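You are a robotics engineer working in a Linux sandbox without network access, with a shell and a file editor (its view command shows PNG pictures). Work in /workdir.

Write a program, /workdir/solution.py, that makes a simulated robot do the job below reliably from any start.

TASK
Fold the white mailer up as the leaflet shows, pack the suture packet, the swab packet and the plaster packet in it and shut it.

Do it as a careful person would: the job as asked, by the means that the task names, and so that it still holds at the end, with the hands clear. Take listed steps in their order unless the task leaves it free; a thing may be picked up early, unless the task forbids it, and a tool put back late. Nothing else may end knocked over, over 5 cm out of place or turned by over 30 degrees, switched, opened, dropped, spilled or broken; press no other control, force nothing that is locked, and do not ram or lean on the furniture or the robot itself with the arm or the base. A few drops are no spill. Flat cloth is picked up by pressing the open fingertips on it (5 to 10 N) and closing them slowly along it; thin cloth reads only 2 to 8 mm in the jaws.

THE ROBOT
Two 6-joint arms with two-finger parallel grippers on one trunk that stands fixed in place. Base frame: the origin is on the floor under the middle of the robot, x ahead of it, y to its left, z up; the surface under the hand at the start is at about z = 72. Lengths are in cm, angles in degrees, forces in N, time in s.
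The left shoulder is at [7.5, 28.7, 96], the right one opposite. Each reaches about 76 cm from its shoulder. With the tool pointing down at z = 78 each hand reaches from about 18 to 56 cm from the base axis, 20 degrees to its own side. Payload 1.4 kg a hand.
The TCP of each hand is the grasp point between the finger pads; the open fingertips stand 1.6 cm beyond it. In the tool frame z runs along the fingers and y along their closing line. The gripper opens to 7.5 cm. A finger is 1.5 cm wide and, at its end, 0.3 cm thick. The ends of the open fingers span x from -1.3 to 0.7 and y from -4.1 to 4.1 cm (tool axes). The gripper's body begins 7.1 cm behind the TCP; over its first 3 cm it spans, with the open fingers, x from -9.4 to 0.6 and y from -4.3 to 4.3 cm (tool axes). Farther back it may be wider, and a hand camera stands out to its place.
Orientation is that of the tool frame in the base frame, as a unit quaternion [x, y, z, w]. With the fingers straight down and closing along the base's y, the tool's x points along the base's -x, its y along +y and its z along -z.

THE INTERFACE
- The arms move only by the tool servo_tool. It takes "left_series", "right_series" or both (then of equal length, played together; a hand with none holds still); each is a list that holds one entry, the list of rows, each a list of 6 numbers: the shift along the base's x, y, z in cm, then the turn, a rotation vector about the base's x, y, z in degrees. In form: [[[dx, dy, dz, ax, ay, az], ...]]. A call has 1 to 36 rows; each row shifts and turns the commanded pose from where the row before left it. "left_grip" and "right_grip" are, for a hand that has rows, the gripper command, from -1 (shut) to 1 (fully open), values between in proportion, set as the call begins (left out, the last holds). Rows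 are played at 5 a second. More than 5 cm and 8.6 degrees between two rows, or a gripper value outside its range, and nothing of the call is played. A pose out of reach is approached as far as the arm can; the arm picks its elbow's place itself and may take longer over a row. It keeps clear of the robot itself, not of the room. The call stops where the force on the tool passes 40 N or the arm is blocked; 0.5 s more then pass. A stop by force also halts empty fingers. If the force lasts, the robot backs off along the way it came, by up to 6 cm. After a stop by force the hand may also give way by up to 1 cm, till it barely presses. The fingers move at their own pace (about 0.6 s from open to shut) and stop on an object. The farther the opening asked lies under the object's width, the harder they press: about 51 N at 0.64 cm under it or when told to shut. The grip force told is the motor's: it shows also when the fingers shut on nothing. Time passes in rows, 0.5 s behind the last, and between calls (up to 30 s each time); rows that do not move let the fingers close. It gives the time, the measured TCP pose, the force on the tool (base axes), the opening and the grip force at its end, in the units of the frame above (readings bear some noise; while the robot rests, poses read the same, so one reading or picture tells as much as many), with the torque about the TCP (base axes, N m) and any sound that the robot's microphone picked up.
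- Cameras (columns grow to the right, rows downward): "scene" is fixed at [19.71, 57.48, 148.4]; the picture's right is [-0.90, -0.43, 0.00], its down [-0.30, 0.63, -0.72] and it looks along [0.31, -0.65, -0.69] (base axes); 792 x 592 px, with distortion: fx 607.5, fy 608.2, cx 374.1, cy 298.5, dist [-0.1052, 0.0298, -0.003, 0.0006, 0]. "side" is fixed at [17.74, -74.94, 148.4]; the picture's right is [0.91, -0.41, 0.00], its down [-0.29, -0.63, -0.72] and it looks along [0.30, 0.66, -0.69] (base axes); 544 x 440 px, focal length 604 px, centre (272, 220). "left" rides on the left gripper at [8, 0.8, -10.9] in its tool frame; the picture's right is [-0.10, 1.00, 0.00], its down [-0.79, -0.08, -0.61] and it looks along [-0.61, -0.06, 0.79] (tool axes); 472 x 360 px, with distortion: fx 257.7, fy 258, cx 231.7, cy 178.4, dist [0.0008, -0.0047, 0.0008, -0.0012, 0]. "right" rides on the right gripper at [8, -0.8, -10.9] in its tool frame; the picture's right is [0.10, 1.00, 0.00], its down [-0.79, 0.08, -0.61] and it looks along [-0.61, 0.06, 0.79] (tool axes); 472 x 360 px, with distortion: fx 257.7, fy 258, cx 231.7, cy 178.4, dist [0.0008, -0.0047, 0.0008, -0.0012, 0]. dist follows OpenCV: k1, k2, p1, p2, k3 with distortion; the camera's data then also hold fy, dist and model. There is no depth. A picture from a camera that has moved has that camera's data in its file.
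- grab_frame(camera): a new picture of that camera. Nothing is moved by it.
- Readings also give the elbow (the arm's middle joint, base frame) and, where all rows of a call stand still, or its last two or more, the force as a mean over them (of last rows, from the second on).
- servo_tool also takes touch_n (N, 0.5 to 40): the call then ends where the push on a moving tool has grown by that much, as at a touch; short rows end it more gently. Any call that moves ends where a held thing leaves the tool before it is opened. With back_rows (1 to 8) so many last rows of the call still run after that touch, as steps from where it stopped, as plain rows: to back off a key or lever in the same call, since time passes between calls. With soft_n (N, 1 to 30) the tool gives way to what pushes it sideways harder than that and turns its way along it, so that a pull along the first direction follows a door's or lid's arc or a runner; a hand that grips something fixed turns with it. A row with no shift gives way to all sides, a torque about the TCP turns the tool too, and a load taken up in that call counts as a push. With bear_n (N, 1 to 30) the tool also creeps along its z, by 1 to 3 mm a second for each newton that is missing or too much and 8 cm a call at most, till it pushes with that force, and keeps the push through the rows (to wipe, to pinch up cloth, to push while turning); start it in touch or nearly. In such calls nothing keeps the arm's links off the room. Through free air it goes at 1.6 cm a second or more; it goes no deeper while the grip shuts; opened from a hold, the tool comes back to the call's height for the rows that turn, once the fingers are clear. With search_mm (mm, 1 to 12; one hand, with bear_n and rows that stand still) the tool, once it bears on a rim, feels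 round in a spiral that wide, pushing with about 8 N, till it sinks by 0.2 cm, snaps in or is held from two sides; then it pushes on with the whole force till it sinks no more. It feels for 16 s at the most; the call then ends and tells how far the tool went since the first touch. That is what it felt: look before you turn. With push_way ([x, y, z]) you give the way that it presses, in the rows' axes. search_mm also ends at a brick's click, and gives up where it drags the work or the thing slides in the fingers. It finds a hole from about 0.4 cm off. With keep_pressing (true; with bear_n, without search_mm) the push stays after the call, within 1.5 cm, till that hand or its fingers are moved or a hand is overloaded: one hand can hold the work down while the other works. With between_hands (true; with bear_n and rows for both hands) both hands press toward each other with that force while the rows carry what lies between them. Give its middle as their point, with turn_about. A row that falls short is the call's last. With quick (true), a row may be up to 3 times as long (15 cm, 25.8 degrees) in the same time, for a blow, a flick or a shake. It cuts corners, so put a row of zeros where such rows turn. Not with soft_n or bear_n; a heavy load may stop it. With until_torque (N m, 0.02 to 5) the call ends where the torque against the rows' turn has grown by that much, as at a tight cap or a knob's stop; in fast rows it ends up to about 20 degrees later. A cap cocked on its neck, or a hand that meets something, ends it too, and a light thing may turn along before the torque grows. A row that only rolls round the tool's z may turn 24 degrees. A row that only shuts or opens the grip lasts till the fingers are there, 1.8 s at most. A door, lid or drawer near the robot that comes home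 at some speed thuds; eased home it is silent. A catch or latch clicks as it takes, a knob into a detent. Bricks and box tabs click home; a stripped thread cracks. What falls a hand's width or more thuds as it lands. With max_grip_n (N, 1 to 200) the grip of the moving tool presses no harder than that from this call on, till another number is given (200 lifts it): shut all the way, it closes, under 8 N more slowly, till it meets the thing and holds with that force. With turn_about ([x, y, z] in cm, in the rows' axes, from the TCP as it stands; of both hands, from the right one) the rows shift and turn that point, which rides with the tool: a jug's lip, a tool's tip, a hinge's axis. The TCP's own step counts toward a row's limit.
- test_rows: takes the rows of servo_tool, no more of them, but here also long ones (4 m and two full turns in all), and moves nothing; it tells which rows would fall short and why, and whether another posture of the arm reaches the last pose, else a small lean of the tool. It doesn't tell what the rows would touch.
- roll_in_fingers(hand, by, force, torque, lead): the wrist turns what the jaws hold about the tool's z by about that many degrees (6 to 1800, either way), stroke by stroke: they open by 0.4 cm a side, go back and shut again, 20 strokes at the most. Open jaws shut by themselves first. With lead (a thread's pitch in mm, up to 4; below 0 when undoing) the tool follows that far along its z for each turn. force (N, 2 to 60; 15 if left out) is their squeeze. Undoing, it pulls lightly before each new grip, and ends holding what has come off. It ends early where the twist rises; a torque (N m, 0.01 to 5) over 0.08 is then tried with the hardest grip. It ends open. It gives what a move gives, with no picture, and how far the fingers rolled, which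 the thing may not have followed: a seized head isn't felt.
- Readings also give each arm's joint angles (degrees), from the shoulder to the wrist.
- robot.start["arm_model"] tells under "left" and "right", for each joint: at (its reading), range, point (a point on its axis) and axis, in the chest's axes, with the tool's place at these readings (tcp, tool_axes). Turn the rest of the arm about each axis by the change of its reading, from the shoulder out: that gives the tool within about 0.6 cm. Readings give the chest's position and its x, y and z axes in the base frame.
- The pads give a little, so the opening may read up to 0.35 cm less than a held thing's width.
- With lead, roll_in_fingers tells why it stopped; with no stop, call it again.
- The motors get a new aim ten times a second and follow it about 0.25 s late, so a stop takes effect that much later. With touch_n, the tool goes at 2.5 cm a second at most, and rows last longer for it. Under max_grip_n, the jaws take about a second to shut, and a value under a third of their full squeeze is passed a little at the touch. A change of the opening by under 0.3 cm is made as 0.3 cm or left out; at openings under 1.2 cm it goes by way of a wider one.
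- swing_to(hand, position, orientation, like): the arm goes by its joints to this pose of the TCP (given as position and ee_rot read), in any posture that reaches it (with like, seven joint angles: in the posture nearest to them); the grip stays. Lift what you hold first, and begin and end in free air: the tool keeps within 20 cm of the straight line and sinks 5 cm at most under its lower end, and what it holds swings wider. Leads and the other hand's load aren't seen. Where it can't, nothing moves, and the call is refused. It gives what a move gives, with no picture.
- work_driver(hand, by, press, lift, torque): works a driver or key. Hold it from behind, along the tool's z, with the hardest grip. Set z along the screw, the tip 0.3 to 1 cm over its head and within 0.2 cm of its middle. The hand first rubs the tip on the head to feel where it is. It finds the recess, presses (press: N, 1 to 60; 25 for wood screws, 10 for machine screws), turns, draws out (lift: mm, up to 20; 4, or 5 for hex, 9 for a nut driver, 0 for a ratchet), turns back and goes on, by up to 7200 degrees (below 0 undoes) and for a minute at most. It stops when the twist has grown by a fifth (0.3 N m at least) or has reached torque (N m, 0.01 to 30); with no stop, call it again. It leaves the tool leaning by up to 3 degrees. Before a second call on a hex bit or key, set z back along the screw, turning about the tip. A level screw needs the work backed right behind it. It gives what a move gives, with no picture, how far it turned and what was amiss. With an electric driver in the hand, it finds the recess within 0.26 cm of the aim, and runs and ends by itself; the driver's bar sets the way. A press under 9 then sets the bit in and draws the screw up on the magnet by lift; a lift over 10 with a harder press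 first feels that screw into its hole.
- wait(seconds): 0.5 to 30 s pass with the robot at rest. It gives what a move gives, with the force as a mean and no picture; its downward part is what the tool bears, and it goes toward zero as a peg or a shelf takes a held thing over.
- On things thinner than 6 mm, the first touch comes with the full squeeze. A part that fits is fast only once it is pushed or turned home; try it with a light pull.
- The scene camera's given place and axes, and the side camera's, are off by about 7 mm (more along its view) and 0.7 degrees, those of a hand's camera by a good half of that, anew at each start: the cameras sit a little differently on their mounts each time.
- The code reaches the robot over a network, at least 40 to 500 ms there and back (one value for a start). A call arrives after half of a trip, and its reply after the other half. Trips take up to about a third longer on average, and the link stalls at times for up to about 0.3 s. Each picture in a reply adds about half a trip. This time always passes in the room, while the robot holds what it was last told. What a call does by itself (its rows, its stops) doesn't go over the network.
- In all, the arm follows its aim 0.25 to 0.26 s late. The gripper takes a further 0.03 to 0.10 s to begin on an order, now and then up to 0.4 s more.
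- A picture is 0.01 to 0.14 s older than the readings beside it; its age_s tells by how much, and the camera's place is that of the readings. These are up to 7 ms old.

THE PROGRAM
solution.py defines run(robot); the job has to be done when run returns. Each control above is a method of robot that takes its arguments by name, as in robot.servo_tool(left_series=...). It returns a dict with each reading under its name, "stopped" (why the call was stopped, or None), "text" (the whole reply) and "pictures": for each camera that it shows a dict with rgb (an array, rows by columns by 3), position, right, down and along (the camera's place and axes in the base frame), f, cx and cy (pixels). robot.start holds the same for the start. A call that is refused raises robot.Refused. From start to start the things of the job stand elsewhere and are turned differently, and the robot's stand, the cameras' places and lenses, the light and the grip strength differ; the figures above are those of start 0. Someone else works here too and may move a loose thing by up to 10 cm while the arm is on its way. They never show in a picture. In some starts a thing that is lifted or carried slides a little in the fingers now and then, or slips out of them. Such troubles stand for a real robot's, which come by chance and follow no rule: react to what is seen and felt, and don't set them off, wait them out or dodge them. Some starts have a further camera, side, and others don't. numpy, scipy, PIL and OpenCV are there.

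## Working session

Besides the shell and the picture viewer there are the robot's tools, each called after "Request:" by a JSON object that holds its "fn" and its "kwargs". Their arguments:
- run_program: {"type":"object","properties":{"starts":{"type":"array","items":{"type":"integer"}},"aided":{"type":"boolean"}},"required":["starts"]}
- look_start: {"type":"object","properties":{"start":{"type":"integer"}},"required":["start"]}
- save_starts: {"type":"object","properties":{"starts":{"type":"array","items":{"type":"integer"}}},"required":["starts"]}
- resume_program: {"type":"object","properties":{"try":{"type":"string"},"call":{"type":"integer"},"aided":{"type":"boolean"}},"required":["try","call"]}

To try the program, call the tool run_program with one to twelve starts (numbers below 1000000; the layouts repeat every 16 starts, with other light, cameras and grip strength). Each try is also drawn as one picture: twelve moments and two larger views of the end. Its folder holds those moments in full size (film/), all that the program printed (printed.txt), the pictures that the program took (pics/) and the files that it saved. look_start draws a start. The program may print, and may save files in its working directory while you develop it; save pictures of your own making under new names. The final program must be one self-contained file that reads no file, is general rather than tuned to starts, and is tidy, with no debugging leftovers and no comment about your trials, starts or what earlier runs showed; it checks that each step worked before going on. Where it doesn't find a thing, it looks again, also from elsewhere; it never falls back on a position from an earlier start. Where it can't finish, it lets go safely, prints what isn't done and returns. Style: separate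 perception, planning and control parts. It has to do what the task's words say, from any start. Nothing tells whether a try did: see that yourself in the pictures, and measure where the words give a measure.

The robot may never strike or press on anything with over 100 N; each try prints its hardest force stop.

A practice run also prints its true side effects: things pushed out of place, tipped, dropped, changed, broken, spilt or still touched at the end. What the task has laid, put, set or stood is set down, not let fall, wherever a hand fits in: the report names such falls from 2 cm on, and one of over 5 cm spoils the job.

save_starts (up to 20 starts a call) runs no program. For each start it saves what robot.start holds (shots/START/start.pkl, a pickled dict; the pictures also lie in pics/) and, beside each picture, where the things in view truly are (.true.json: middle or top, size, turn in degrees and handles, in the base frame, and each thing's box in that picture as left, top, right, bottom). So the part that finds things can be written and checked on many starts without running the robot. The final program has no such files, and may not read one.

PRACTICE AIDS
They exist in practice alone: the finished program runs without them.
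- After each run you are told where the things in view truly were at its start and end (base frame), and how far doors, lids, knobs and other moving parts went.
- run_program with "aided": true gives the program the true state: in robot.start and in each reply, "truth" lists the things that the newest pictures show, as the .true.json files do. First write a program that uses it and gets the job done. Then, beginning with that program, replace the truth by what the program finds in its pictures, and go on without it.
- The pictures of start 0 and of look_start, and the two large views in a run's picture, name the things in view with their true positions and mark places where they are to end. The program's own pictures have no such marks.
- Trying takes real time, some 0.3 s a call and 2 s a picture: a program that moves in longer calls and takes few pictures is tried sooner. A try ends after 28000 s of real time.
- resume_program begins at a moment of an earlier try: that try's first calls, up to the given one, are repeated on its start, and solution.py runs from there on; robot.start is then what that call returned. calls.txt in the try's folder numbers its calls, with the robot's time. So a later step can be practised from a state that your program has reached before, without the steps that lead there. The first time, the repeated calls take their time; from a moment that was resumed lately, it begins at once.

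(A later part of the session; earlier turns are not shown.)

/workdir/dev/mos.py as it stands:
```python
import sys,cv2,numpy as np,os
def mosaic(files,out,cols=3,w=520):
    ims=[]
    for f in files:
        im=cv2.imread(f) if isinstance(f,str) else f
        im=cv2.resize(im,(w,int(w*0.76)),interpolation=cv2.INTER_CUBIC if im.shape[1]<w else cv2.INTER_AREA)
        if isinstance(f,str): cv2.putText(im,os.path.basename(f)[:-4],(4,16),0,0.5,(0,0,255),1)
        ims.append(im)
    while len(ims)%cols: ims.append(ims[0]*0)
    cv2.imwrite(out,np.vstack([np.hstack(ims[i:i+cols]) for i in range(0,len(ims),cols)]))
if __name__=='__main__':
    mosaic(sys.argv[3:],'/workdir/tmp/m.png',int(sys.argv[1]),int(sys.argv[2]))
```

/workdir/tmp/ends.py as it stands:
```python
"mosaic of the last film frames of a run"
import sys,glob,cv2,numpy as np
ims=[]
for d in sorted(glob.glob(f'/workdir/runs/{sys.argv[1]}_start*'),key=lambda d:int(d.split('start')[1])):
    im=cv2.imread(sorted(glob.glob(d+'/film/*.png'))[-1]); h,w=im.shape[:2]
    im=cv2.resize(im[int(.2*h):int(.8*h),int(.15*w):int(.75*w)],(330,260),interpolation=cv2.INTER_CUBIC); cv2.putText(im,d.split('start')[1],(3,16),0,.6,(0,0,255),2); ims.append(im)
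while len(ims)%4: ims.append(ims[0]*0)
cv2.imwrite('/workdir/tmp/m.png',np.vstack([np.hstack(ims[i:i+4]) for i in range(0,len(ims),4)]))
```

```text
truly, at the start (base frame, cm): white mailer middle [34.4, 11.7, 72.1], turned -78.0 degrees; suture packet middle [40.5, 43.8, 72.8], turned 6.0 degrees; white mailer inside top [34.8, 11.7, 72.3], turned -78.0 degrees; swab packet middle [51.6, 38.7, 72.8], turned -119.0 degrees; plaster packet middle [37.2, -29.3, 72.8], turned -15.0 degrees; white mailer right front ear middle [28.6, -1.2, 72.1], turned to -0.0 degrees (shut 90.0, open 0.0); white mailer left inner wall middle [30.3, 30.6, 72.1], turned to 0.0 degrees (shut 90.0, open 0.0); white mailer left wall top middle [31.1, 27.3, 72.1], turned to 0.0 degrees (shut 90.0, open 0.0); white mailer front wall middle [26.1, 9.9, 72.1], turned to -0.0 degrees (shut 90.0, open 0.0); white mailer left back ear middle [40.2, 24.5, 72.1], turned to 0.0 degrees (shut 90.0, open 0.0); white mailer left outer wall middle [31.8, 23.9, 72.1], turned to -0.0 degrees (shut 90.0, open 0.0); white mailer right outer wall middle [37.0, -0.6, 72.1], turned to -0.0 degrees (shut 90.0, open 0.0); white mailer right wall top middle [37.8, -4.0, 72.1], turned to 0.0 degrees (shut 90.0, open 0.0); white mailer right inner wall middle [38.5, -7.3, 72.1], turned to 0.0 degrees (shut 90.0, open 0.0); white mailer left lid wing middle [48.8, 25.5, 72.1], turned to 0.0 degrees (shut 90.0, open 0.0); suture hank middle [33.8, 51.1, 75.7], turned -90.0 degrees
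truly, at the end (base frame, cm): white mailer middle [41.6, 0.7, 72.1], turned -92.0 degrees; suture packet middle [43.5, 0.6, 73.1], turned -93.0 degrees; white mailer inside top [42.0, 0.7, 72.3], turned -92.0 degrees; swab packet middle [42.9, 1.3, 74.7], turned 87.0 degrees; plaster packet middle [42.8, -0.1, 76.3], turned 89.0 degrees; suture hank middle [33.8, 51.1, 75.7], turned -90.0 degrees; suture hank middle [33.8, 54.1, 75.7], turned -90.0 degrees; white mailer left wall top middle [41.9, 9.7, 78.5], turned to 80.7 degrees (shut 90.0, open 0.0); suture hank middle [33.8, 57.1, 75.7], turned -90.0 degrees; white mailer right wall top middle [41.3, -8.3, 78.5], turned to 88.0 degrees (shut 90.0, open 0.0); white mailer left front ear middle [38.8, 9.8, 75.2], turned to 89.5 degrees (shut 90.0, open 0.0); white mailer left outer wall middle [41.9, 10.0, 75.3], turned to 89.6 degrees (shut 90.0, open 0.0); white mailer left inner wall middle [41.9, 9.3, 75.5], turned to 98.5 degrees (shut 90.0, open 0.0); white mailer left lid wing middle [42.0, 8.8, 75.9], turned to 92.2 degrees (shut 90.0, open 0.0); white mailer right outer wall middle [41.3, -8.7, 75.3], turned to 89.6 degrees (shut 90.0, open 0.0); white mailer right inner wall middle [41.3, -8.0, 75.4], turned to 91.4 degrees (shut 90.0, open 0.0)
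truly, parts that move: white mailer right front ear turns from 90 (shut) to 0 (open) degrees: -0 at the start, -1.7 to 162.8 on the way, 89.5 at the end; white mailer left inner wall turns from 90 (shut) to 0 (open) degrees: 0 at the start, 0 to 100.8 on the way, 98.5 at the end; white mailer left wall top turns from 90 (shut) to 0 (open) degrees: 0 at the start, -5.2 to 98.2 on the way, 80.7 at the end; white mailer front wall turns from 90 (shut) to 0 (open) degrees: -0 at the start, -0 to 135.2 on the way, 89.2 at the end; white mailer left back ear turns from 90 (shut) to 0 (open) degrees: 0 at the start, -11.5 to 134.9 on the way, 89.5 at the end; white mailer left outer wall turns from 90 (shut) to 0 (open) degrees: -0 at the start, -1.5 to 90.4 on the way, 89.6 at the end; white mailer right outer wall turns from 90 (shut) to 0 (open) degrees: -0 at the start, -3.8 to 90.4 on the way, 89.6 at the end; white mailer right wall top turns from 90 (shut) to 0 (open) degrees: 0 at the start, -5.2 to 93.8 on the way, 88 at the end
The mailer is folded, packed and shut.

start 195: the program ran to its end; ended at 1274 s after 470 calls; force stops 0; side effects: none; picture: runs/080_start195/film.png
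truly, at the start (base frame, cm): white mailer middle [35.3, 5.6, 72.1], turned -92.0 degrees; suture packet middle [37.5, 37.2, 72.8], turned 17.0 degrees; white mailer inside top [35.7, 5.6, 72.3], turned -92.0 degrees; swab packet middle [58.9, 28.5, 72.8], turned -123.0 degrees; plaster packet middle [42.7, -40.2, 72.8], turned -45.0 degrees; white mailer left outer wall middle [35.7, 18.1, 72.1], turned to -0.0 degrees (shut 90.0, open 0.0); white mailer right front ear middle [26.6, -5.5, 72.1], turned to -0.0 degrees (shut 90.0, open 0.0); white mailer left wall top middle [35.8, 21.6, 72.1], turned to 0.0 degrees (shut 90.0, open 0.0); white mailer left inner wall middle [35.9, 25.0, 72.1], turned to 0.0 degrees (shut 90.0, open 0.0); white mailer left front ear middle [27.3, 17.2, 72.1], turned to -0.0 degrees (shut 90.0, open 0.0); white mailer front wall middle [26.8, 5.9, 72.1], turned to -0.0 degrees (shut 90.0, open 0.0); white mailer right outer wall middle [34.9, -6.9, 72.1], turned to -0.0 degrees (shut 90.0, open 0.0); white mailer left back ear middle [44.1, 16.7, 72.1], turned to 0.0 degrees (shut 90.0, open 0.0); white mailer right wall top middle [34.8, -10.4, 72.1], turned to 0.0 degrees (shut 90.0, open 0.0); white mailer right inner wall middle [34.7, -13.8, 72.1], turned to 0.0 degrees (shut 90.0, open 0.0); white mailer back wall middle [43.9, 5.4, 72.1], turned to -0.0 degrees (shut 90.0, open 0.0)
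truly, at the end (base frame, cm): white mailer middle [40.4, 0.4, 72.1], turned -92.0 degrees; suture packet middle [42.4, 0.1, 73.1], turned -92.0 degrees; swab packet middle [42.0, 0.4, 74.7], turned 88.0 degrees; suture hank middle [33.8, 46.1, 75.7], turned -90.0 degrees; suture hank middle [33.8, 49.1, 75.7], turned -90.0 degrees; suture hank middle [33.8, 52.1, 75.7], turned -90.0 degrees; suture hank middle [33.8, 55.1, 75.7], turned -90.0 degrees; white mailer left wall top middle [40.8, 9.5, 78.5], turned to 81.9 degrees (shut 90.0, open 0.0); hank block middle [33.8, 53.5, 73.4], turned -90.0 degrees; white mailer right wall top middle [40.1, -8.6, 78.4], turned to 90.4 degrees (shut 90.0, open 0.0); white mailer left front ear middle [37.7, 9.5, 75.2], turned to 89.5 degrees (shut 90.0, open 0.0); white mailer left outer wall middle [40.8, 9.8, 75.3], turned to 89.6 degrees (shut 90.0, open 0.0); white mailer right front ear middle [37.1, -8.5, 75.2], turned to 89.5 degrees (shut 90.0, open 0.0); white mailer left inner wall middle [40.7, 9.1, 75.4], turned to 97.4 degrees (shut 90.0, open 0.0); white mailer left lid wing middle [40.8, 8.5, 75.9], turned to 93.6 degrees (shut 90.0, open 0.0); white mailer right outer wall middle [40.1, -8.9, 75.3], turned to 89.6 degrees (shut 90.0, open 0.0)
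truly, parts that move: white mailer left outer wall turns from 90 (shut) to 0 (open) degrees: -0 at the start, -1.5 to 90.4 on the way, 89.6 at the end; white mailer right front ear turns from 90 (shut) to 0 (open) degrees: -0 at the start, -0.7 to 162 on the way, 89.5 at the end; white mailer left wall top turns from 90 (shut) to 0 (open) degrees: 0 at the start, -5.3 to 98.2 on the way, 81.9 at the end; white mailer left inner wall turns from 90 (shut) to 0 (open) degrees: 0 at the start, 0 to 107.9 on the way, 97.4 at the end; white mailer left front ear turns from 90 (shut) to 0 (open) degrees: -0 at the start, -0.9 to 159.6 on the way, 89.5 at the end; white mailer front wall turns from 90 (shut) to 0 (open) degrees: -0 at the start, -0 to 134.5 on the way, 89.2 at the end; white mailer right outer wall turns from 90 (shut) to 0 (open) degrees: -0 at the start, -3.2 to 90.4 on the way, 89.6 at the end; white mailer left back ear turns from 90 (shut) to 0 (open) degrees: 0 at the start, -2 to 141.2 on the way, 89.5 at the end
The mailer is folded, packed and shut.

start 196: the program ran to its end; ended at 1317 s after 538 calls; force stops 0; side effects: none; picture: runs/080_start196/film.png
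truly, at the start (base frame, cm): white mailer middle [50.7, -14.5, 72.1], turned 94.0 degrees; suture packet middle [48.2, 27.9, 72.8], turned 141.0 degrees; white mailer inside top [50.3, -14.5, 72.3], turned 94.0 degrees; swab packet middle [56.6, 14.3, 72.8], turned -147.0 degrees; plaster packet middle [36.8, -46.1, 72.8], turned -140.0 degrees; white mailer left lid wing middle [34.4, -26.0, 72.1], turned to 0.0 degrees (shut 90.0, open 0.0); white mailer lid middle [33.7, -15.5, 72.1], turned to -0.0 degrees (shut 90.0, open 0.0); white mailer tuck flap middle [25.7, -16.0, 72.1], turned to -0.0 degrees (shut 90.0, open 0.0); white mailer left back ear middle [43.0, -26.3, 72.1], turned to 0.0 degrees (shut 90.0, open 0.0); white mailer back wall middle [42.1, -15.0, 72.1], turned to -0.0 degrees (shut 90.0, open 0.0); white mailer right lid wing middle [33.1, -5.0, 72.1], turned to 0.0 degrees (shut 90.0, open 0.0); white mailer right back ear middle [41.5, -3.6, 72.1], turned to 0.0 degrees (shut 90.0, open 0.0); white mailer left outer wall middle [51.5, -26.9, 72.1], turned to -0.0 degrees (shut 90.0, open 0.0); white mailer left wall top middle [51.7, -30.4, 72.1], turned to 0.0 degrees (shut 90.0, open 0.0); white mailer left inner wall middle [51.9, -33.8, 72.1], turned to 0.0 degrees (shut 90.0, open 0.0); white mailer right inner wall middle [49.4, 4.9, 72.1], turned to 0.0 degrees (shut 90.0, open 0.0)
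truly, at the end (base frame, cm): white mailer middle [41.8, 1.4, 72.1], turned -90.0 degrees; suture packet middle [44.0, 1.7, 73.1], turned 90.0 degrees; white mailer inside top [42.2, 1.4, 72.3], turned -90.0 degrees; swab packet middle [43.6, 1.6, 74.7], turned 89.0 degrees; plaster packet middle [43.1, 1.5, 76.3], turned -89.0 degrees; hank block middle [28.8, 43.5, 73.4], turned -90.0 degrees; domed lid middle [43.3, 45.0, 75.5], turned -90.0 degrees; white mailer left wall top middle [41.7, 10.5, 78.5], turned to 80.2 degrees (shut 90.0, open 0.0); white mailer right wall top middle [41.8, -7.6, 78.4], turned to 91.3 degrees (shut 90.0, open 0.0); white mailer left front ear middle [38.7, 10.4, 75.2], turned to 89.5 degrees (shut 90.0, open 0.0); white mailer left outer wall middle [41.7, 10.8, 75.3], turned to 89.6 degrees (shut 90.0, open 0.0); white mailer left inner wall middle [41.7, 10.1, 75.5], turned to 99.0 degrees (shut 90.0, open 0.0); white mailer right front ear middle [38.7, -7.6, 75.2], turned to 89.5 degrees (shut 90.0, open 0.0); white mailer left lid wing middle [41.8, 9.5, 75.9], turned to 93.0 degrees (shut 90.0, open 0.0); white mailer right outer wall middle [41.8, -7.9, 75.3], turned to 89.6 degrees (shut 90.0, open 0.0); white mailer right inner wall middle [41.8, -7.2, 75.3], turned to 88.0 degrees (shut 90.0, open 0.0)
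truly, parts that move: white mailer left lid wing turns from 90 (shut) to 0 (open) degrees: 0 at the start, -7.2 to 172 on the way, 93 at the end; white mailer lid turns from 90 (shut) to 0 (open) degrees: -0 at the start, -16.3 to 91.3 on the way, 91.3 at the end; white mailer tuck flap turns from 90 (shut) to 0 (open) degrees: -0 at the start, -0 to 131.7 on the way, 88.3 at the end; white mailer left back ear turns from 90 (shut) to 0 (open) degrees: 0 at the start, -3.9 to 142.8 on the way, 89.5 at the end; white mailer back wall turns from 90 (shut) to 0 (open) degrees: -0 at the start, -0.1 to 137.8 on the way, 91.2 at the end; white mailer right lid wing turns from 90 (shut) to 0 (open) degrees: 0 at the start, 0 to 172 on the way, 92.6 at the end; white mailer right back ear turns from 90 (shut) to 0 (open) degrees: 0 at the start, -3.9 to 145.8 on the way, 89.5 at the end; white mailer left outer wall turns from 90 (shut) to 0 (open) degrees: -0 at the start, -1.6 to 90.4 on the way, 89.6 at the end
The mailer is folded, packed and shut.

start 197: the program ran to its end; ended at 1088 s after 471 calls; force stops 2, the hardest at 42 N; side effects: none; picture: runs/080_start197/film.png
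truly, at the start (base frame, cm): white mailer middle [40.7, 7.5, 72.1], turned -67.0 degrees; suture packet middle [37.7, 42.0, 72.8], turned -28.0 degrees; white mailer inside top [41.1, 7.7, 72.3], turned -67.0 degrees; swab packet middle [54.5, 36.7, 72.8], turned -62.0 degrees; plaster packet middle [52.9, -21.1, 72.8], turned -138.0 degrees; white mailer left inner wall middle [33.1, 25.3, 72.1], turned to 0.0 degrees (shut 90.0, open 0.0); white mailer left wall top middle [34.4, 22.2, 72.1], turned to 0.0 degrees (shut 90.0, open 0.0); white mailer left outer wall middle [35.8, 19.0, 72.1], turned to -0.0 degrees (shut 90.0, open 0.0); white mailer left front ear middle [28.5, 14.6, 72.1], turned to -0.0 degrees (shut 90.0, open 0.0); white mailer left back ear middle [43.9, 21.3, 72.1], turned to 0.0 degrees (shut 90.0, open 0.0); suture hank middle [28.8, 51.1, 75.7], turned -90.0 degrees; white mailer front wall middle [32.8, 4.1, 72.1], turned to 0.0 degrees (shut 90.0, open 0.0); suture hank middle [28.8, 54.1, 75.7], turned -90.0 degrees; white mailer left lid wing middle [52.1, 23.8, 72.1], turned to 0.0 degrees (shut 90.0, open 0.0); white mailer back wall middle [48.6, 10.9, 72.1], turned to -0.0 degrees (shut 90.0, open 0.0); suture hank middle [28.8, 57.1, 75.7], turned -90.0 degrees
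truly, at the end (base frame, cm): white mailer middle [40.1, 0.3, 72.1], turned -92.0 degrees; suture packet middle [42.1, 0.0, 73.1], turned -91.0 degrees; swab packet middle [41.6, 0.4, 74.7], turned -94.0 degrees; plaster packet middle [41.4, -0.3, 76.3], turned -91.0 degrees; suture hank middle [28.8, 51.1, 75.7], turned -90.0 degrees; suture hank middle [28.8, 54.1, 75.7], turned -90.0 degrees; white mailer left wall top middle [40.4, 9.3, 78.5], turned to 81.2 degrees (shut 90.0, open 0.0); suture hank middle [28.8, 57.1, 75.7], turned -90.0 degrees; white mailer right wall top middle [39.7, -8.7, 78.5], turned to 85.7 degrees (shut 90.0, open 0.0); white mailer left front ear middle [37.4, 9.4, 75.2], turned to 89.5 degrees (shut 90.0, open 0.0); white mailer left outer wall middle [40.4, 9.7, 75.3], turned to 89.6 degrees (shut 90.0, open 0.0); white mailer right front ear middle [36.7, -8.6, 75.2], turned to 89.5 degrees (shut 90.0, open 0.0); white mailer left inner wall middle [40.4, 9.0, 75.5], turned to 98.1 degrees (shut 90.0, open 0.0); white mailer left lid wing middle [40.5, 8.4, 75.9], turned to 92.3 degrees (shut 90.0, open 0.0); suture hank middle [28.8, 60.1, 75.7], turned -90.0 degrees; white mailer right outer wall middle [39.7, -9.0, 75.3], turned to 89.6 degrees (shut 90.0, open 0.0)
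truly, parts that move: white mailer left inner wall turns from 90 (shut) to 0 (open) degrees: 0 at the start, -0.1 to 108 on the way, 98.1 at the end; white mailer left wall top turns from 90 (shut) to 0 (open) degrees: 0 at the start, -5.4 to 98.3 on the way, 81.2 at the end; white mailer left outer wall turns from 90 (shut) to 0 (open) degrees: -0 at the start, -1.6 to 90.4 on the way, 89.6 at the end; white mailer left front ear turns from 90 (shut) to 0 (open) degrees: -0 at the start, -2.4 to 160.9 on the way, 89.5 at the end; white mailer left back ear turns from 90 (shut) to 0 (open) degrees: 0 at the start, -12.1 to 140.4 on the way, 89.5 at the end; white mailer front wall turns from 90 (shut) to 0 (open) degrees: 0 at the start, 0 to 135.6 on the way, 89.2 at the end; white mailer left lid wing turns from 90 (shut) to 0 (open) degrees: 0 at the start, -8 to 172 on the way, 92.3 at the end; white mailer back wall turns from 90 (shut) to 0 (open) degrees: -0 at the start, -0.1 to 142.9 on the way, 91.2 at the end
The mailer is folded, packed and shut.

start 198: the program ran to its end; ended at 1336 s after 522 calls; force stops 1, the hardest at 40 N; side effects: none; picture: runs/080_start198/film.png
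truly, at the start (base frame, cm): white mailer middle [45.1, -14.3, 72.1], turned -153.0 degrees; suture packet middle [40.0, 10.7, 72.8], turned 24.0 degrees; white mailer inside top [45.3, -14.6, 72.3], turned -153.0 degrees; swab packet middle [53.5, 21.8, 72.8], turned -125.0 degrees; plaster packet middle [38.5, -48.3, 72.8], turned 135.0 degrees; white mailer right wall top middle [30.9, -21.7, 72.1], turned to -0.0 degrees (shut 90.0, open 0.0); white mailer right inner wall middle [27.9, -23.2, 72.1], turned to -0.0 degrees (shut 90.0, open 0.0); white mailer right outer wall middle [34.0, -20.0, 72.1], turned to -0.0 degrees (shut 90.0, open 0.0); white mailer right back ear middle [38.9, -27.0, 72.1], turned to 0.0 degrees (shut 90.0, open 0.0); white mailer right front ear middle [31.1, -12.1, 72.1], turned to -0.0 degrees (shut 90.0, open 0.0); suture hank middle [38.8, 42.1, 75.7], turned -90.0 degrees; suture hank middle [38.8, 45.1, 75.7], turned -90.0 degrees; suture hank middle [38.8, 39.1, 75.7], turned -90.0 degrees; white mailer right lid wing middle [43.6, -34.2, 72.1], turned to 0.0 degrees (shut 90.0, open 0.0); suture hank middle [38.8, 48.1, 75.7], turned -90.0 degrees; suture hank middle [38.8, 36.1, 75.7], turned -90.0 degrees
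truly, at the end (base frame, cm): white mailer middle [40.5, -0.9, 72.1], turned -92.0 degrees; suture packet middle [42.5, 0.3, 73.1], turned -93.0 degrees; white mailer inside top [40.9, -0.9, 72.3], turned -92.0 degrees; swab packet middle [42.2, 0.3, 74.7], turned 87.0 degrees; plaster packet middle [41.6, -1.1, 76.3], turned -91.0 degrees; suture hank middle [38.8, 39.1, 75.7], turned -90.0 degrees; suture hank middle [38.8, 42.1, 75.7], turned -90.0 degrees; suture hank middle [38.8, 45.1, 75.7], turned -90.0 degrees; suture hank middle [38.8, 48.1, 75.7], turned -90.0 degrees; hank block middle [38.8, 43.5, 73.4], turned -90.0 degrees; suture hank middle [38.8, 51.1, 75.7], turned -90.0 degrees; white mailer right wall top middle [40.3, -10.0, 78.4], turned to 92.9 degrees (shut 90.0, open 0.0); white mailer right front ear middle [37.2, -9.9, 75.2], turned to 89.5 degrees (shut 90.0, open 0.0); white mailer left wall top middle [40.7, 8.1, 78.5], turned to 81.3 degrees (shut 90.0, open 0.0); white mailer right outer wall middle [40.2, -10.3, 75.3], turned to 89.6 degrees (shut 90.0, open 0.0); white mailer right inner wall middle [40.3, -9.6, 75.3], turned to 86.4 degrees (shut 90.0, open 0.0)
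truly, parts that move: white mailer right wall top turns from 90 (shut) to 0 (open) degrees: -0 at the start, -5.3 to 98 on the way, 92.9 at the end; white mailer right inner wall turns from 90 (shut) to 0 (open) degrees: -0 at the start, -0 to 100.2 on the way, 86.4 at the end; white mailer right outer wall turns from 90 (shut) to 0 (open) degrees: -0 at the start, -3 to 90.4 on the way, 89.6 at the end; white mailer right back ear turns from 90 (shut) to 0 (open) degrees: 0 at the start, -12.2 to 143.4 on the way, 89.5 at the end; white mailer right front ear turns from 90 (shut) to 0 (open) degrees: -0 at the start, -10 to 164.8 on the way, 89.5 at the end; white mailer right lid wing turns from 90 (shut) to 0 (open) degrees: 0 at the start, 0 to 172 on the way, 92.8 at the end; white mailer front wall turns from 90 (shut) to 0 (open) degrees: 0 at the start, 0 to 139.8 on the way, 89.3 at the end; white mailer left front ear turns from 90 (shut) to 0 (open) degrees: -0 at the start, -10 to 159.9 on the way, 89.5 at the end
moving the suture packet aside: the suture packet is not in the fingers
laying the mailer straight: stopped in row 5 (right hand): the force on the tool passed its limit at 40 N (the readings are from after the stop); the commanded pose is now the measured one
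The mailer is folded, packed and shut.

start 199: the program ran to its end; ended at 1226 s after 486 calls; force stops 1, the hardest at 40 N; side effects: none; picture: runs/080_start199/film.png
truly, at the start (base frame, cm): white mailer middle [38.3, -6.4, 72.1], turned -110.0 degrees; suture packet middle [30.8, 24.3, 72.8], turned 155.0 degrees; white mailer inside top [38.7, -6.6, 72.3], turned -110.0 degrees; swab packet middle [50.4, 27.7, 72.8], turned 53.0 degrees; plaster packet middle [54.0, -43.2, 72.8], turned -11.0 degrees; white mailer right outer wall middle [34.1, -18.2, 72.1], turned to -0.0 degrees (shut 90.0, open 0.0); white mailer right wall top middle [33.0, -21.5, 72.1], turned to 0.0 degrees (shut 90.0, open 0.0); white mailer right back ear middle [42.4, -20.0, 72.1], turned to 0.0 degrees (shut 90.0, open 0.0); white mailer left front ear middle [34.2, 7.1, 72.1], turned to -0.0 degrees (shut 90.0, open 0.0); white mailer left inner wall middle [44.8, 11.9, 72.1], turned to 0.0 degrees (shut 90.0, open 0.0); white mailer left wall top middle [43.7, 8.6, 72.1], turned to 0.0 degrees (shut 90.0, open 0.0); white mailer right front ear middle [26.6, -14.3, 72.1], turned to -0.0 degrees (shut 90.0, open 0.0); white mailer right inner wall middle [31.8, -24.7, 72.1], turned to 0.0 degrees (shut 90.0, open 0.0); white mailer left outer wall middle [42.5, 5.3, 72.1], turned to -0.0 degrees (shut 90.0, open 0.0); white mailer back wall middle [46.4, -9.3, 72.1], turned to -0.0 degrees (shut 90.0, open 0.0); white mailer front wall middle [30.3, -3.6, 72.1], turned to 0.0 degrees (shut 90.0, open 0.0)
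truly, at the end (base frame, cm): white mailer middle [41.6, 1.0, 72.1], turned -90.0 degrees; suture packet middle [43.7, 1.4, 73.1], turned 90.0 degrees; white mailer inside top [42.0, 1.0, 72.3], turned -90.0 degrees; swab packet middle [43.4, 1.7, 74.7], turned -91.0 degrees; plaster packet middle [42.9, 0.3, 76.3], turned 90.0 degrees; hank block middle [28.8, 48.5, 73.4], turned -90.0 degrees; white mailer left wall top middle [41.5, 10.0, 78.5], turned to 81.5 degrees (shut 90.0, open 0.0); domed lid middle [43.3, 50.0, 75.5], turned -90.0 degrees; white mailer left front ear middle [38.5, 10.0, 75.2], turned to 89.5 degrees (shut 90.0, open 0.0); white mailer left outer wall middle [41.5, 10.4, 75.3], turned to 89.6 degrees (shut 90.0, open 0.0); white mailer right wall top middle [41.6, -8.0, 78.5], turned to 88.9 degrees (shut 90.0, open 0.0); white mailer left inner wall middle [41.5, 9.7, 75.5], turned to 97.8 degrees (shut 90.0, open 0.0); white mailer left lid wing middle [41.7, 9.1, 75.9], turned to 92.7 degrees (shut 90.0, open 0.0); white mailer right front ear middle [38.5, -8.0, 75.2], turned to 89.5 degrees (shut 90.0, open 0.0); white mailer left back ear middle [44.5, 10.0, 75.1], turned to 89.5 degrees (shut 90.0, open 0.0); white mailer right outer wall middle [41.6, -8.3, 75.3], turned to 89.6 degrees (shut 90.0, open 0.0)
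truly, parts that move: white mailer right outer wall turns from 90 (shut) to 0 (open) degrees: -0 at the start, -2.9 to 90.4 on the way, 89.6 at the end; white mailer right wall top turns from 90 (shut) to 0 (open) degrees: 0 at the start, -5.3 to 98.1 on the way, 88.9 at the end; white mailer right back ear turns from 90 (shut) to 0 (open) degrees: 0 at the start, -10.5 to 146.1 on the way, 89.5 at the end; white mailer left front ear turns from 90 (shut) to 0 (open) degrees: -0 at the start, -1.8 to 158.5 on the way, 89.5 at the end; white mailer left inner wall turns from 90 (shut) to 0 (open) degrees: 0 at the start, 0 to 109.8 on the way, 97.8 at the end; white mailer left wall top turns from 90 (shut) to 0 (open) degrees: 0 at the start, -5.4 to 99.4 on the way, 81.5 at the end; white mailer right front ear turns from 90 (shut) to 0 (open) degrees: -0 at the start, -1.8 to 167.6 on the way, 89.5 at the end; white mailer right inner wall turns from 90 (shut) to 0 (open) degrees: 0 at the start, 0 to 105.1 on the way, 90.5 at the end
The mailer is folded, packed and shut.
```

```bash
cd /workdir && cmp solution.py tmp/solution_080.py && echo same && python3 tmp/ends.py 080 && ls -d */*080* 2>/dev/null | head -20; wc -l solution.py
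```

```text
same
runs/080_start188
runs/080_start189
runs/080_start190
runs/080_start191
runs/080_start192
runs/080_start193
runs/080_start194
runs/080_start195
runs/080_start196
runs/080_start197
runs/080_start198
runs/080_start199
tmp/solution_080.py
2385 solution.py
```

View /workdir/tmp/m.png

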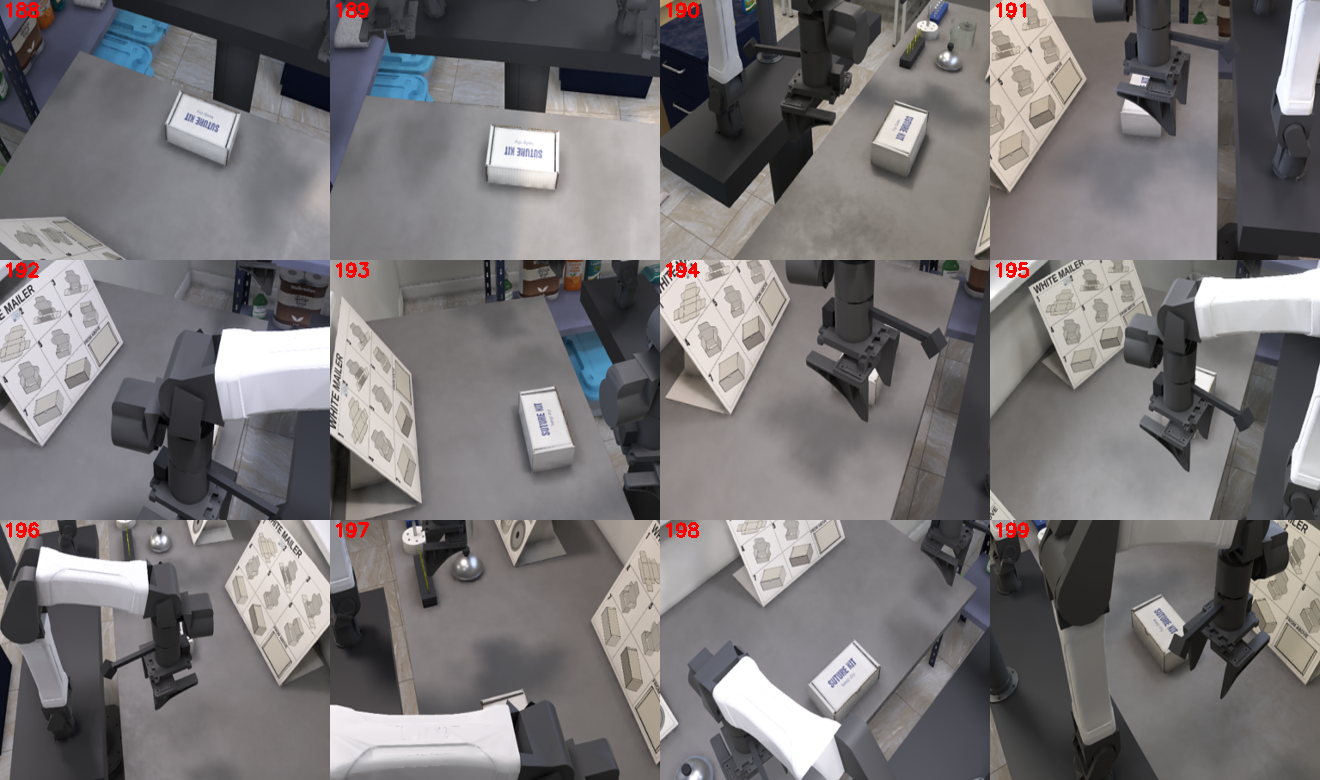

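```bash
cd /workdir && cat tmp/ends.py; cat tmp/mos.py; ls runs/080_start192; ls runs/080_start192/pics | grep png | tail -12; ls runs/080_start192/film; tail -15 runs/080_start192/printed.txt
```

```text
"mosaic of the last film frames of a run"
import sys,glob,cv2,numpy as np
ims=[]
for d in sorted(glob.glob(f'/workdir/runs/{sys.argv[1]}_start*'),key=lambda d:int(d.split('start')[1])):
    im=cv2.imread(sorted(glob.glob(d+'/film/*.png'))[-1]); h,w=im.shape[:2]
    im=cv2.resize(im[int(.2*h):int(.8*h),int(.15*w):int(.75*w)],(330,260),interpolation=cv2.INTER_CUBIC); cv2.putText(im,d.split('start')[1],(3,16),0,.6,(0,0,255),2); ims.append(im)
while len(ims)%4: ims.append(ims[0]*0)
cv2.imwrite('/workdir/tmp/m.png',np.vstack([np.hstack(ims[i:i+4]) for i in range(0,len(ims),4)]))
import sys,cv2,numpy as np,glob
ims=[]
for a in sys.argv[2:]:
    if 'start' in a: run=a; continue
    f=glob.glob(f'/workdir/runs/{run}/pics/{int(a):03d}_*.png')[0]; im=cv2.resize(cv2.imread(f),(472,360)); cv2.putText(im,run[-3:]+' '+f.split('/')[-1][:-4],(4,18),0,.6,(0,0,255),2); ims.append(im)
k=int(sys.argv[1])
while len(ims)%k: ims.append(ims[0]*0)
cv2.imwrite('/workdir/tmp/m.png',np.vstack([np.hstack(ims[i:i+k]) for i in range(0,len(ims),k)]))
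calls.txt
film
film.png
pics
printed.txt
solution.py
467_right.png
480_right.png
483_left.png
484_right.png
502_left.png
503_right.png
521_left.png
522_right.png
544_left.png
545_right.png
569_left.png
570_right.png
00_0s.png
01_41s.png
02_95s.png
03_132s.png
04_210s.png
05_294s.png
06_461s.png
07_645s.png
08_801s.png
09_940s.png
10_1167s.png
11_1310s.png
The mailer is folded, packed and shut.
```

```bash
cd /workdir && cat > tmp/lastpics.py <<'E'
import sys,glob,cv2,numpy as np
ims=[]
for s in sys.argv[2:]:
    fs=sorted(glob.glob(f'/workdir/runs/{sys.argv[1]}_start{s}/pics/*.png'))[-2:]
    for f in fs:
        im=cv2.resize(cv2.imread(f),(472,360)); cv2.putText(im,s+' '+f.split('/')[-1][:-4],(4,18),0,.6,(0,0,255),2); ims.append(im)
while len(ims)%4: ims.append(ims[0]*0)
cv2.imwrite('/workdir/tmp/m.png',np.vstack([np.hstack(ims[i:i+4]) for i in range(0,len(ims),4)]))
E
python3 tmp/lastpics.py 080 191 192 194 195 196 197; for s in 188 189 195; do ls runs/080_start$s/pics | grep png | tail -24 | tr '\n' ' '; echo; done
```

```text
765_left.png 766_right.png 807_left.png 808_right.png 810_left.png 822_left.png 825_left.png 826_right.png 828_left.png 840_left.png 843_left.png 844_right.png 846_right.png 859_right.png 862_left.png 863_right.png 880_left.png 881_right.png 899_left.png 900_right.png 921_left.png 922_right.png 946_left.png 947_right.png 
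374_left.png 375_right.png 406_left.png 407_right.png 409_left.png 422_left.png 425_left.png 426_right.png 428_left.png 440_left.png 443_left.png 444_right.png 447_right.png 459_right.png 462_left.png 463_right.png 481_left.png 482_right.png 500_left.png 501_right.png 523_left.png 524_right.png 548_left.png 549_right.png 
346_left.png 347_right.png 382_left.png 383_right.png 385_left.png 398_left.png 401_left.png 402_right.png 404_left.png 417_left.png 420_left.png 421_right.png 423_right.png 436_right.png 439_left.png 440_right.png 458_left.png 459_right.png 477_left.png 478_right.png 500_left.png 501_right.png 525_left.png 526_right.png 
```

View /workdir/tmp/m.png

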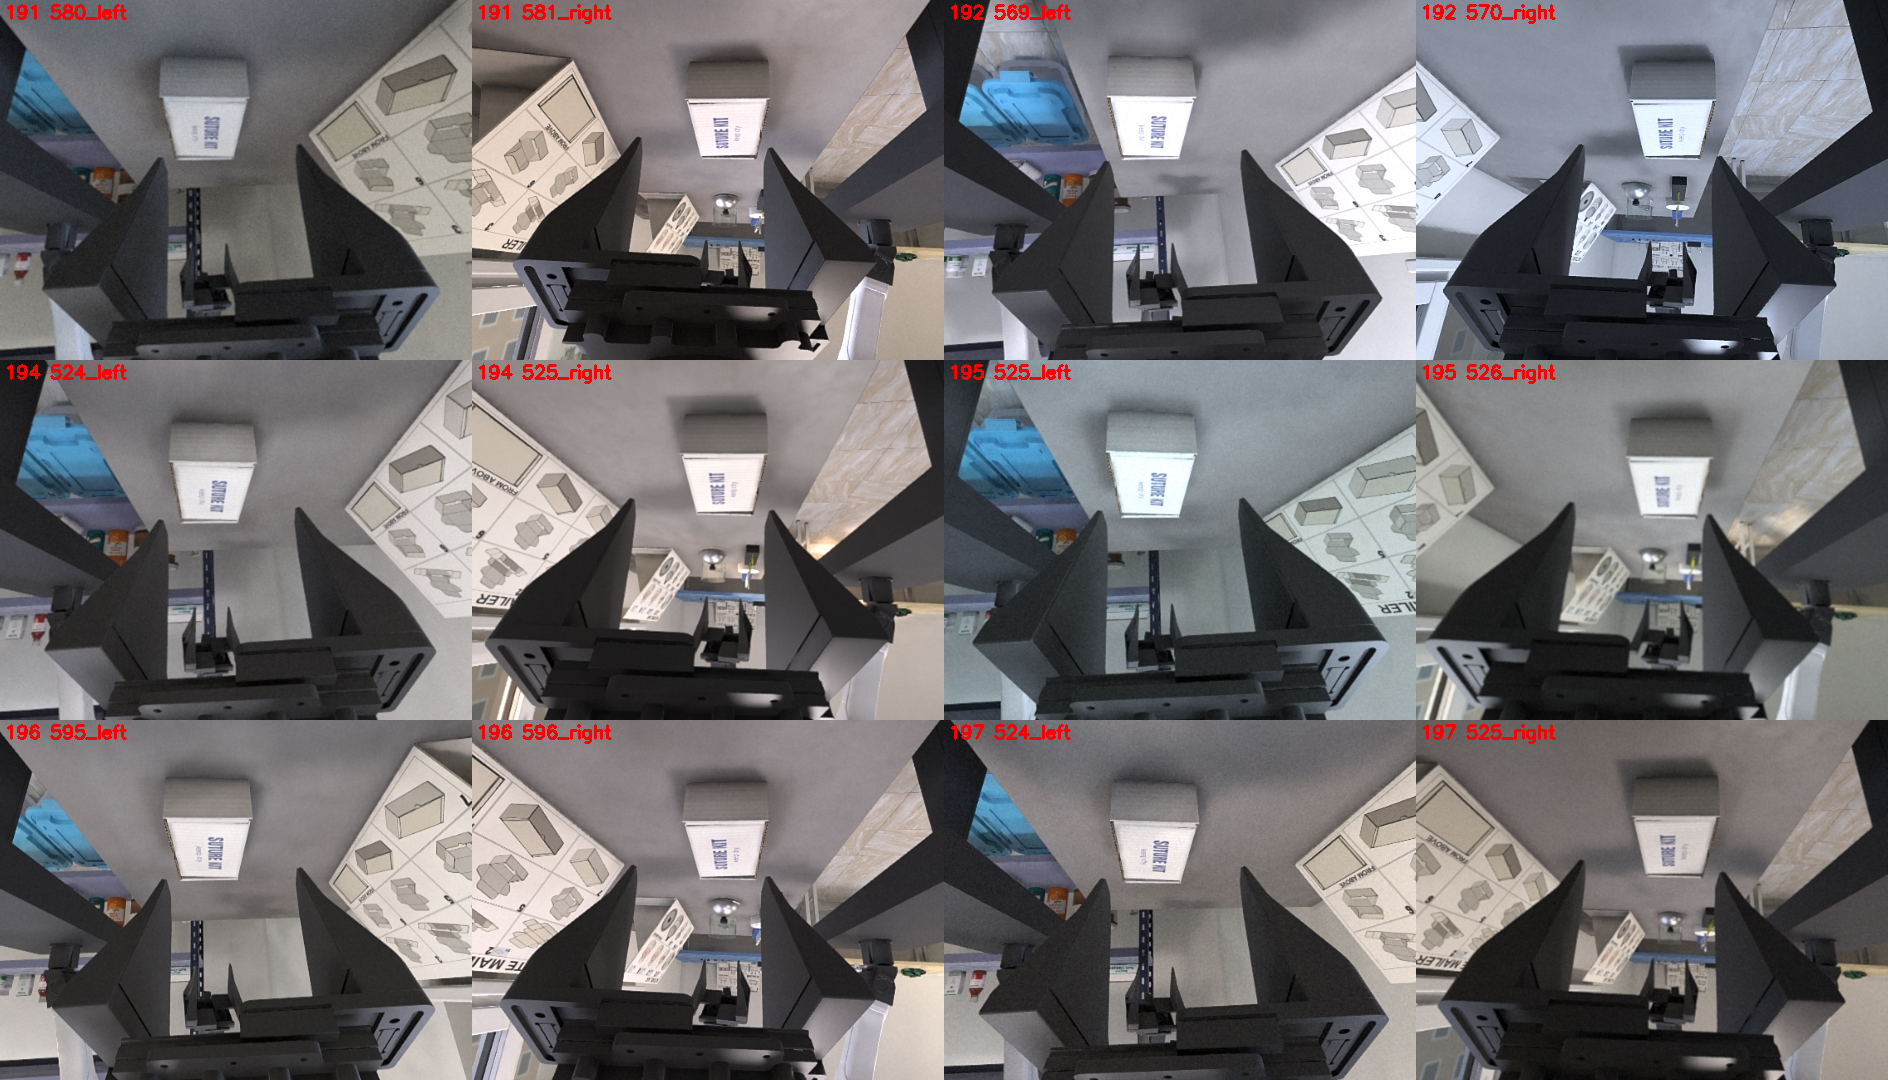

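```bash
cd /workdir && python3 tmp/mos.py 4 080_start188 825 843 862 863 080_start189 425 443 462 463 080_start195 401 420 439 440; for s in 188 190 198; do echo == $s; cat runs/080_start$s/printed.txt; done
```

```text
== 188
The mailer is folded, packed and shut.
== 190
packing the suture packet: the suture packet is not in the fingers
The mailer is folded, packed and shut.
== 198
moving the suture packet aside: the suture packet is not in the fingers
laying the mailer straight: stopped in row 5 (right hand): the force on the tool passed its limit at 40 N (the readings are from after the stop); the commanded pose is now the measured one
The mailer is folded, packed and shut.
```

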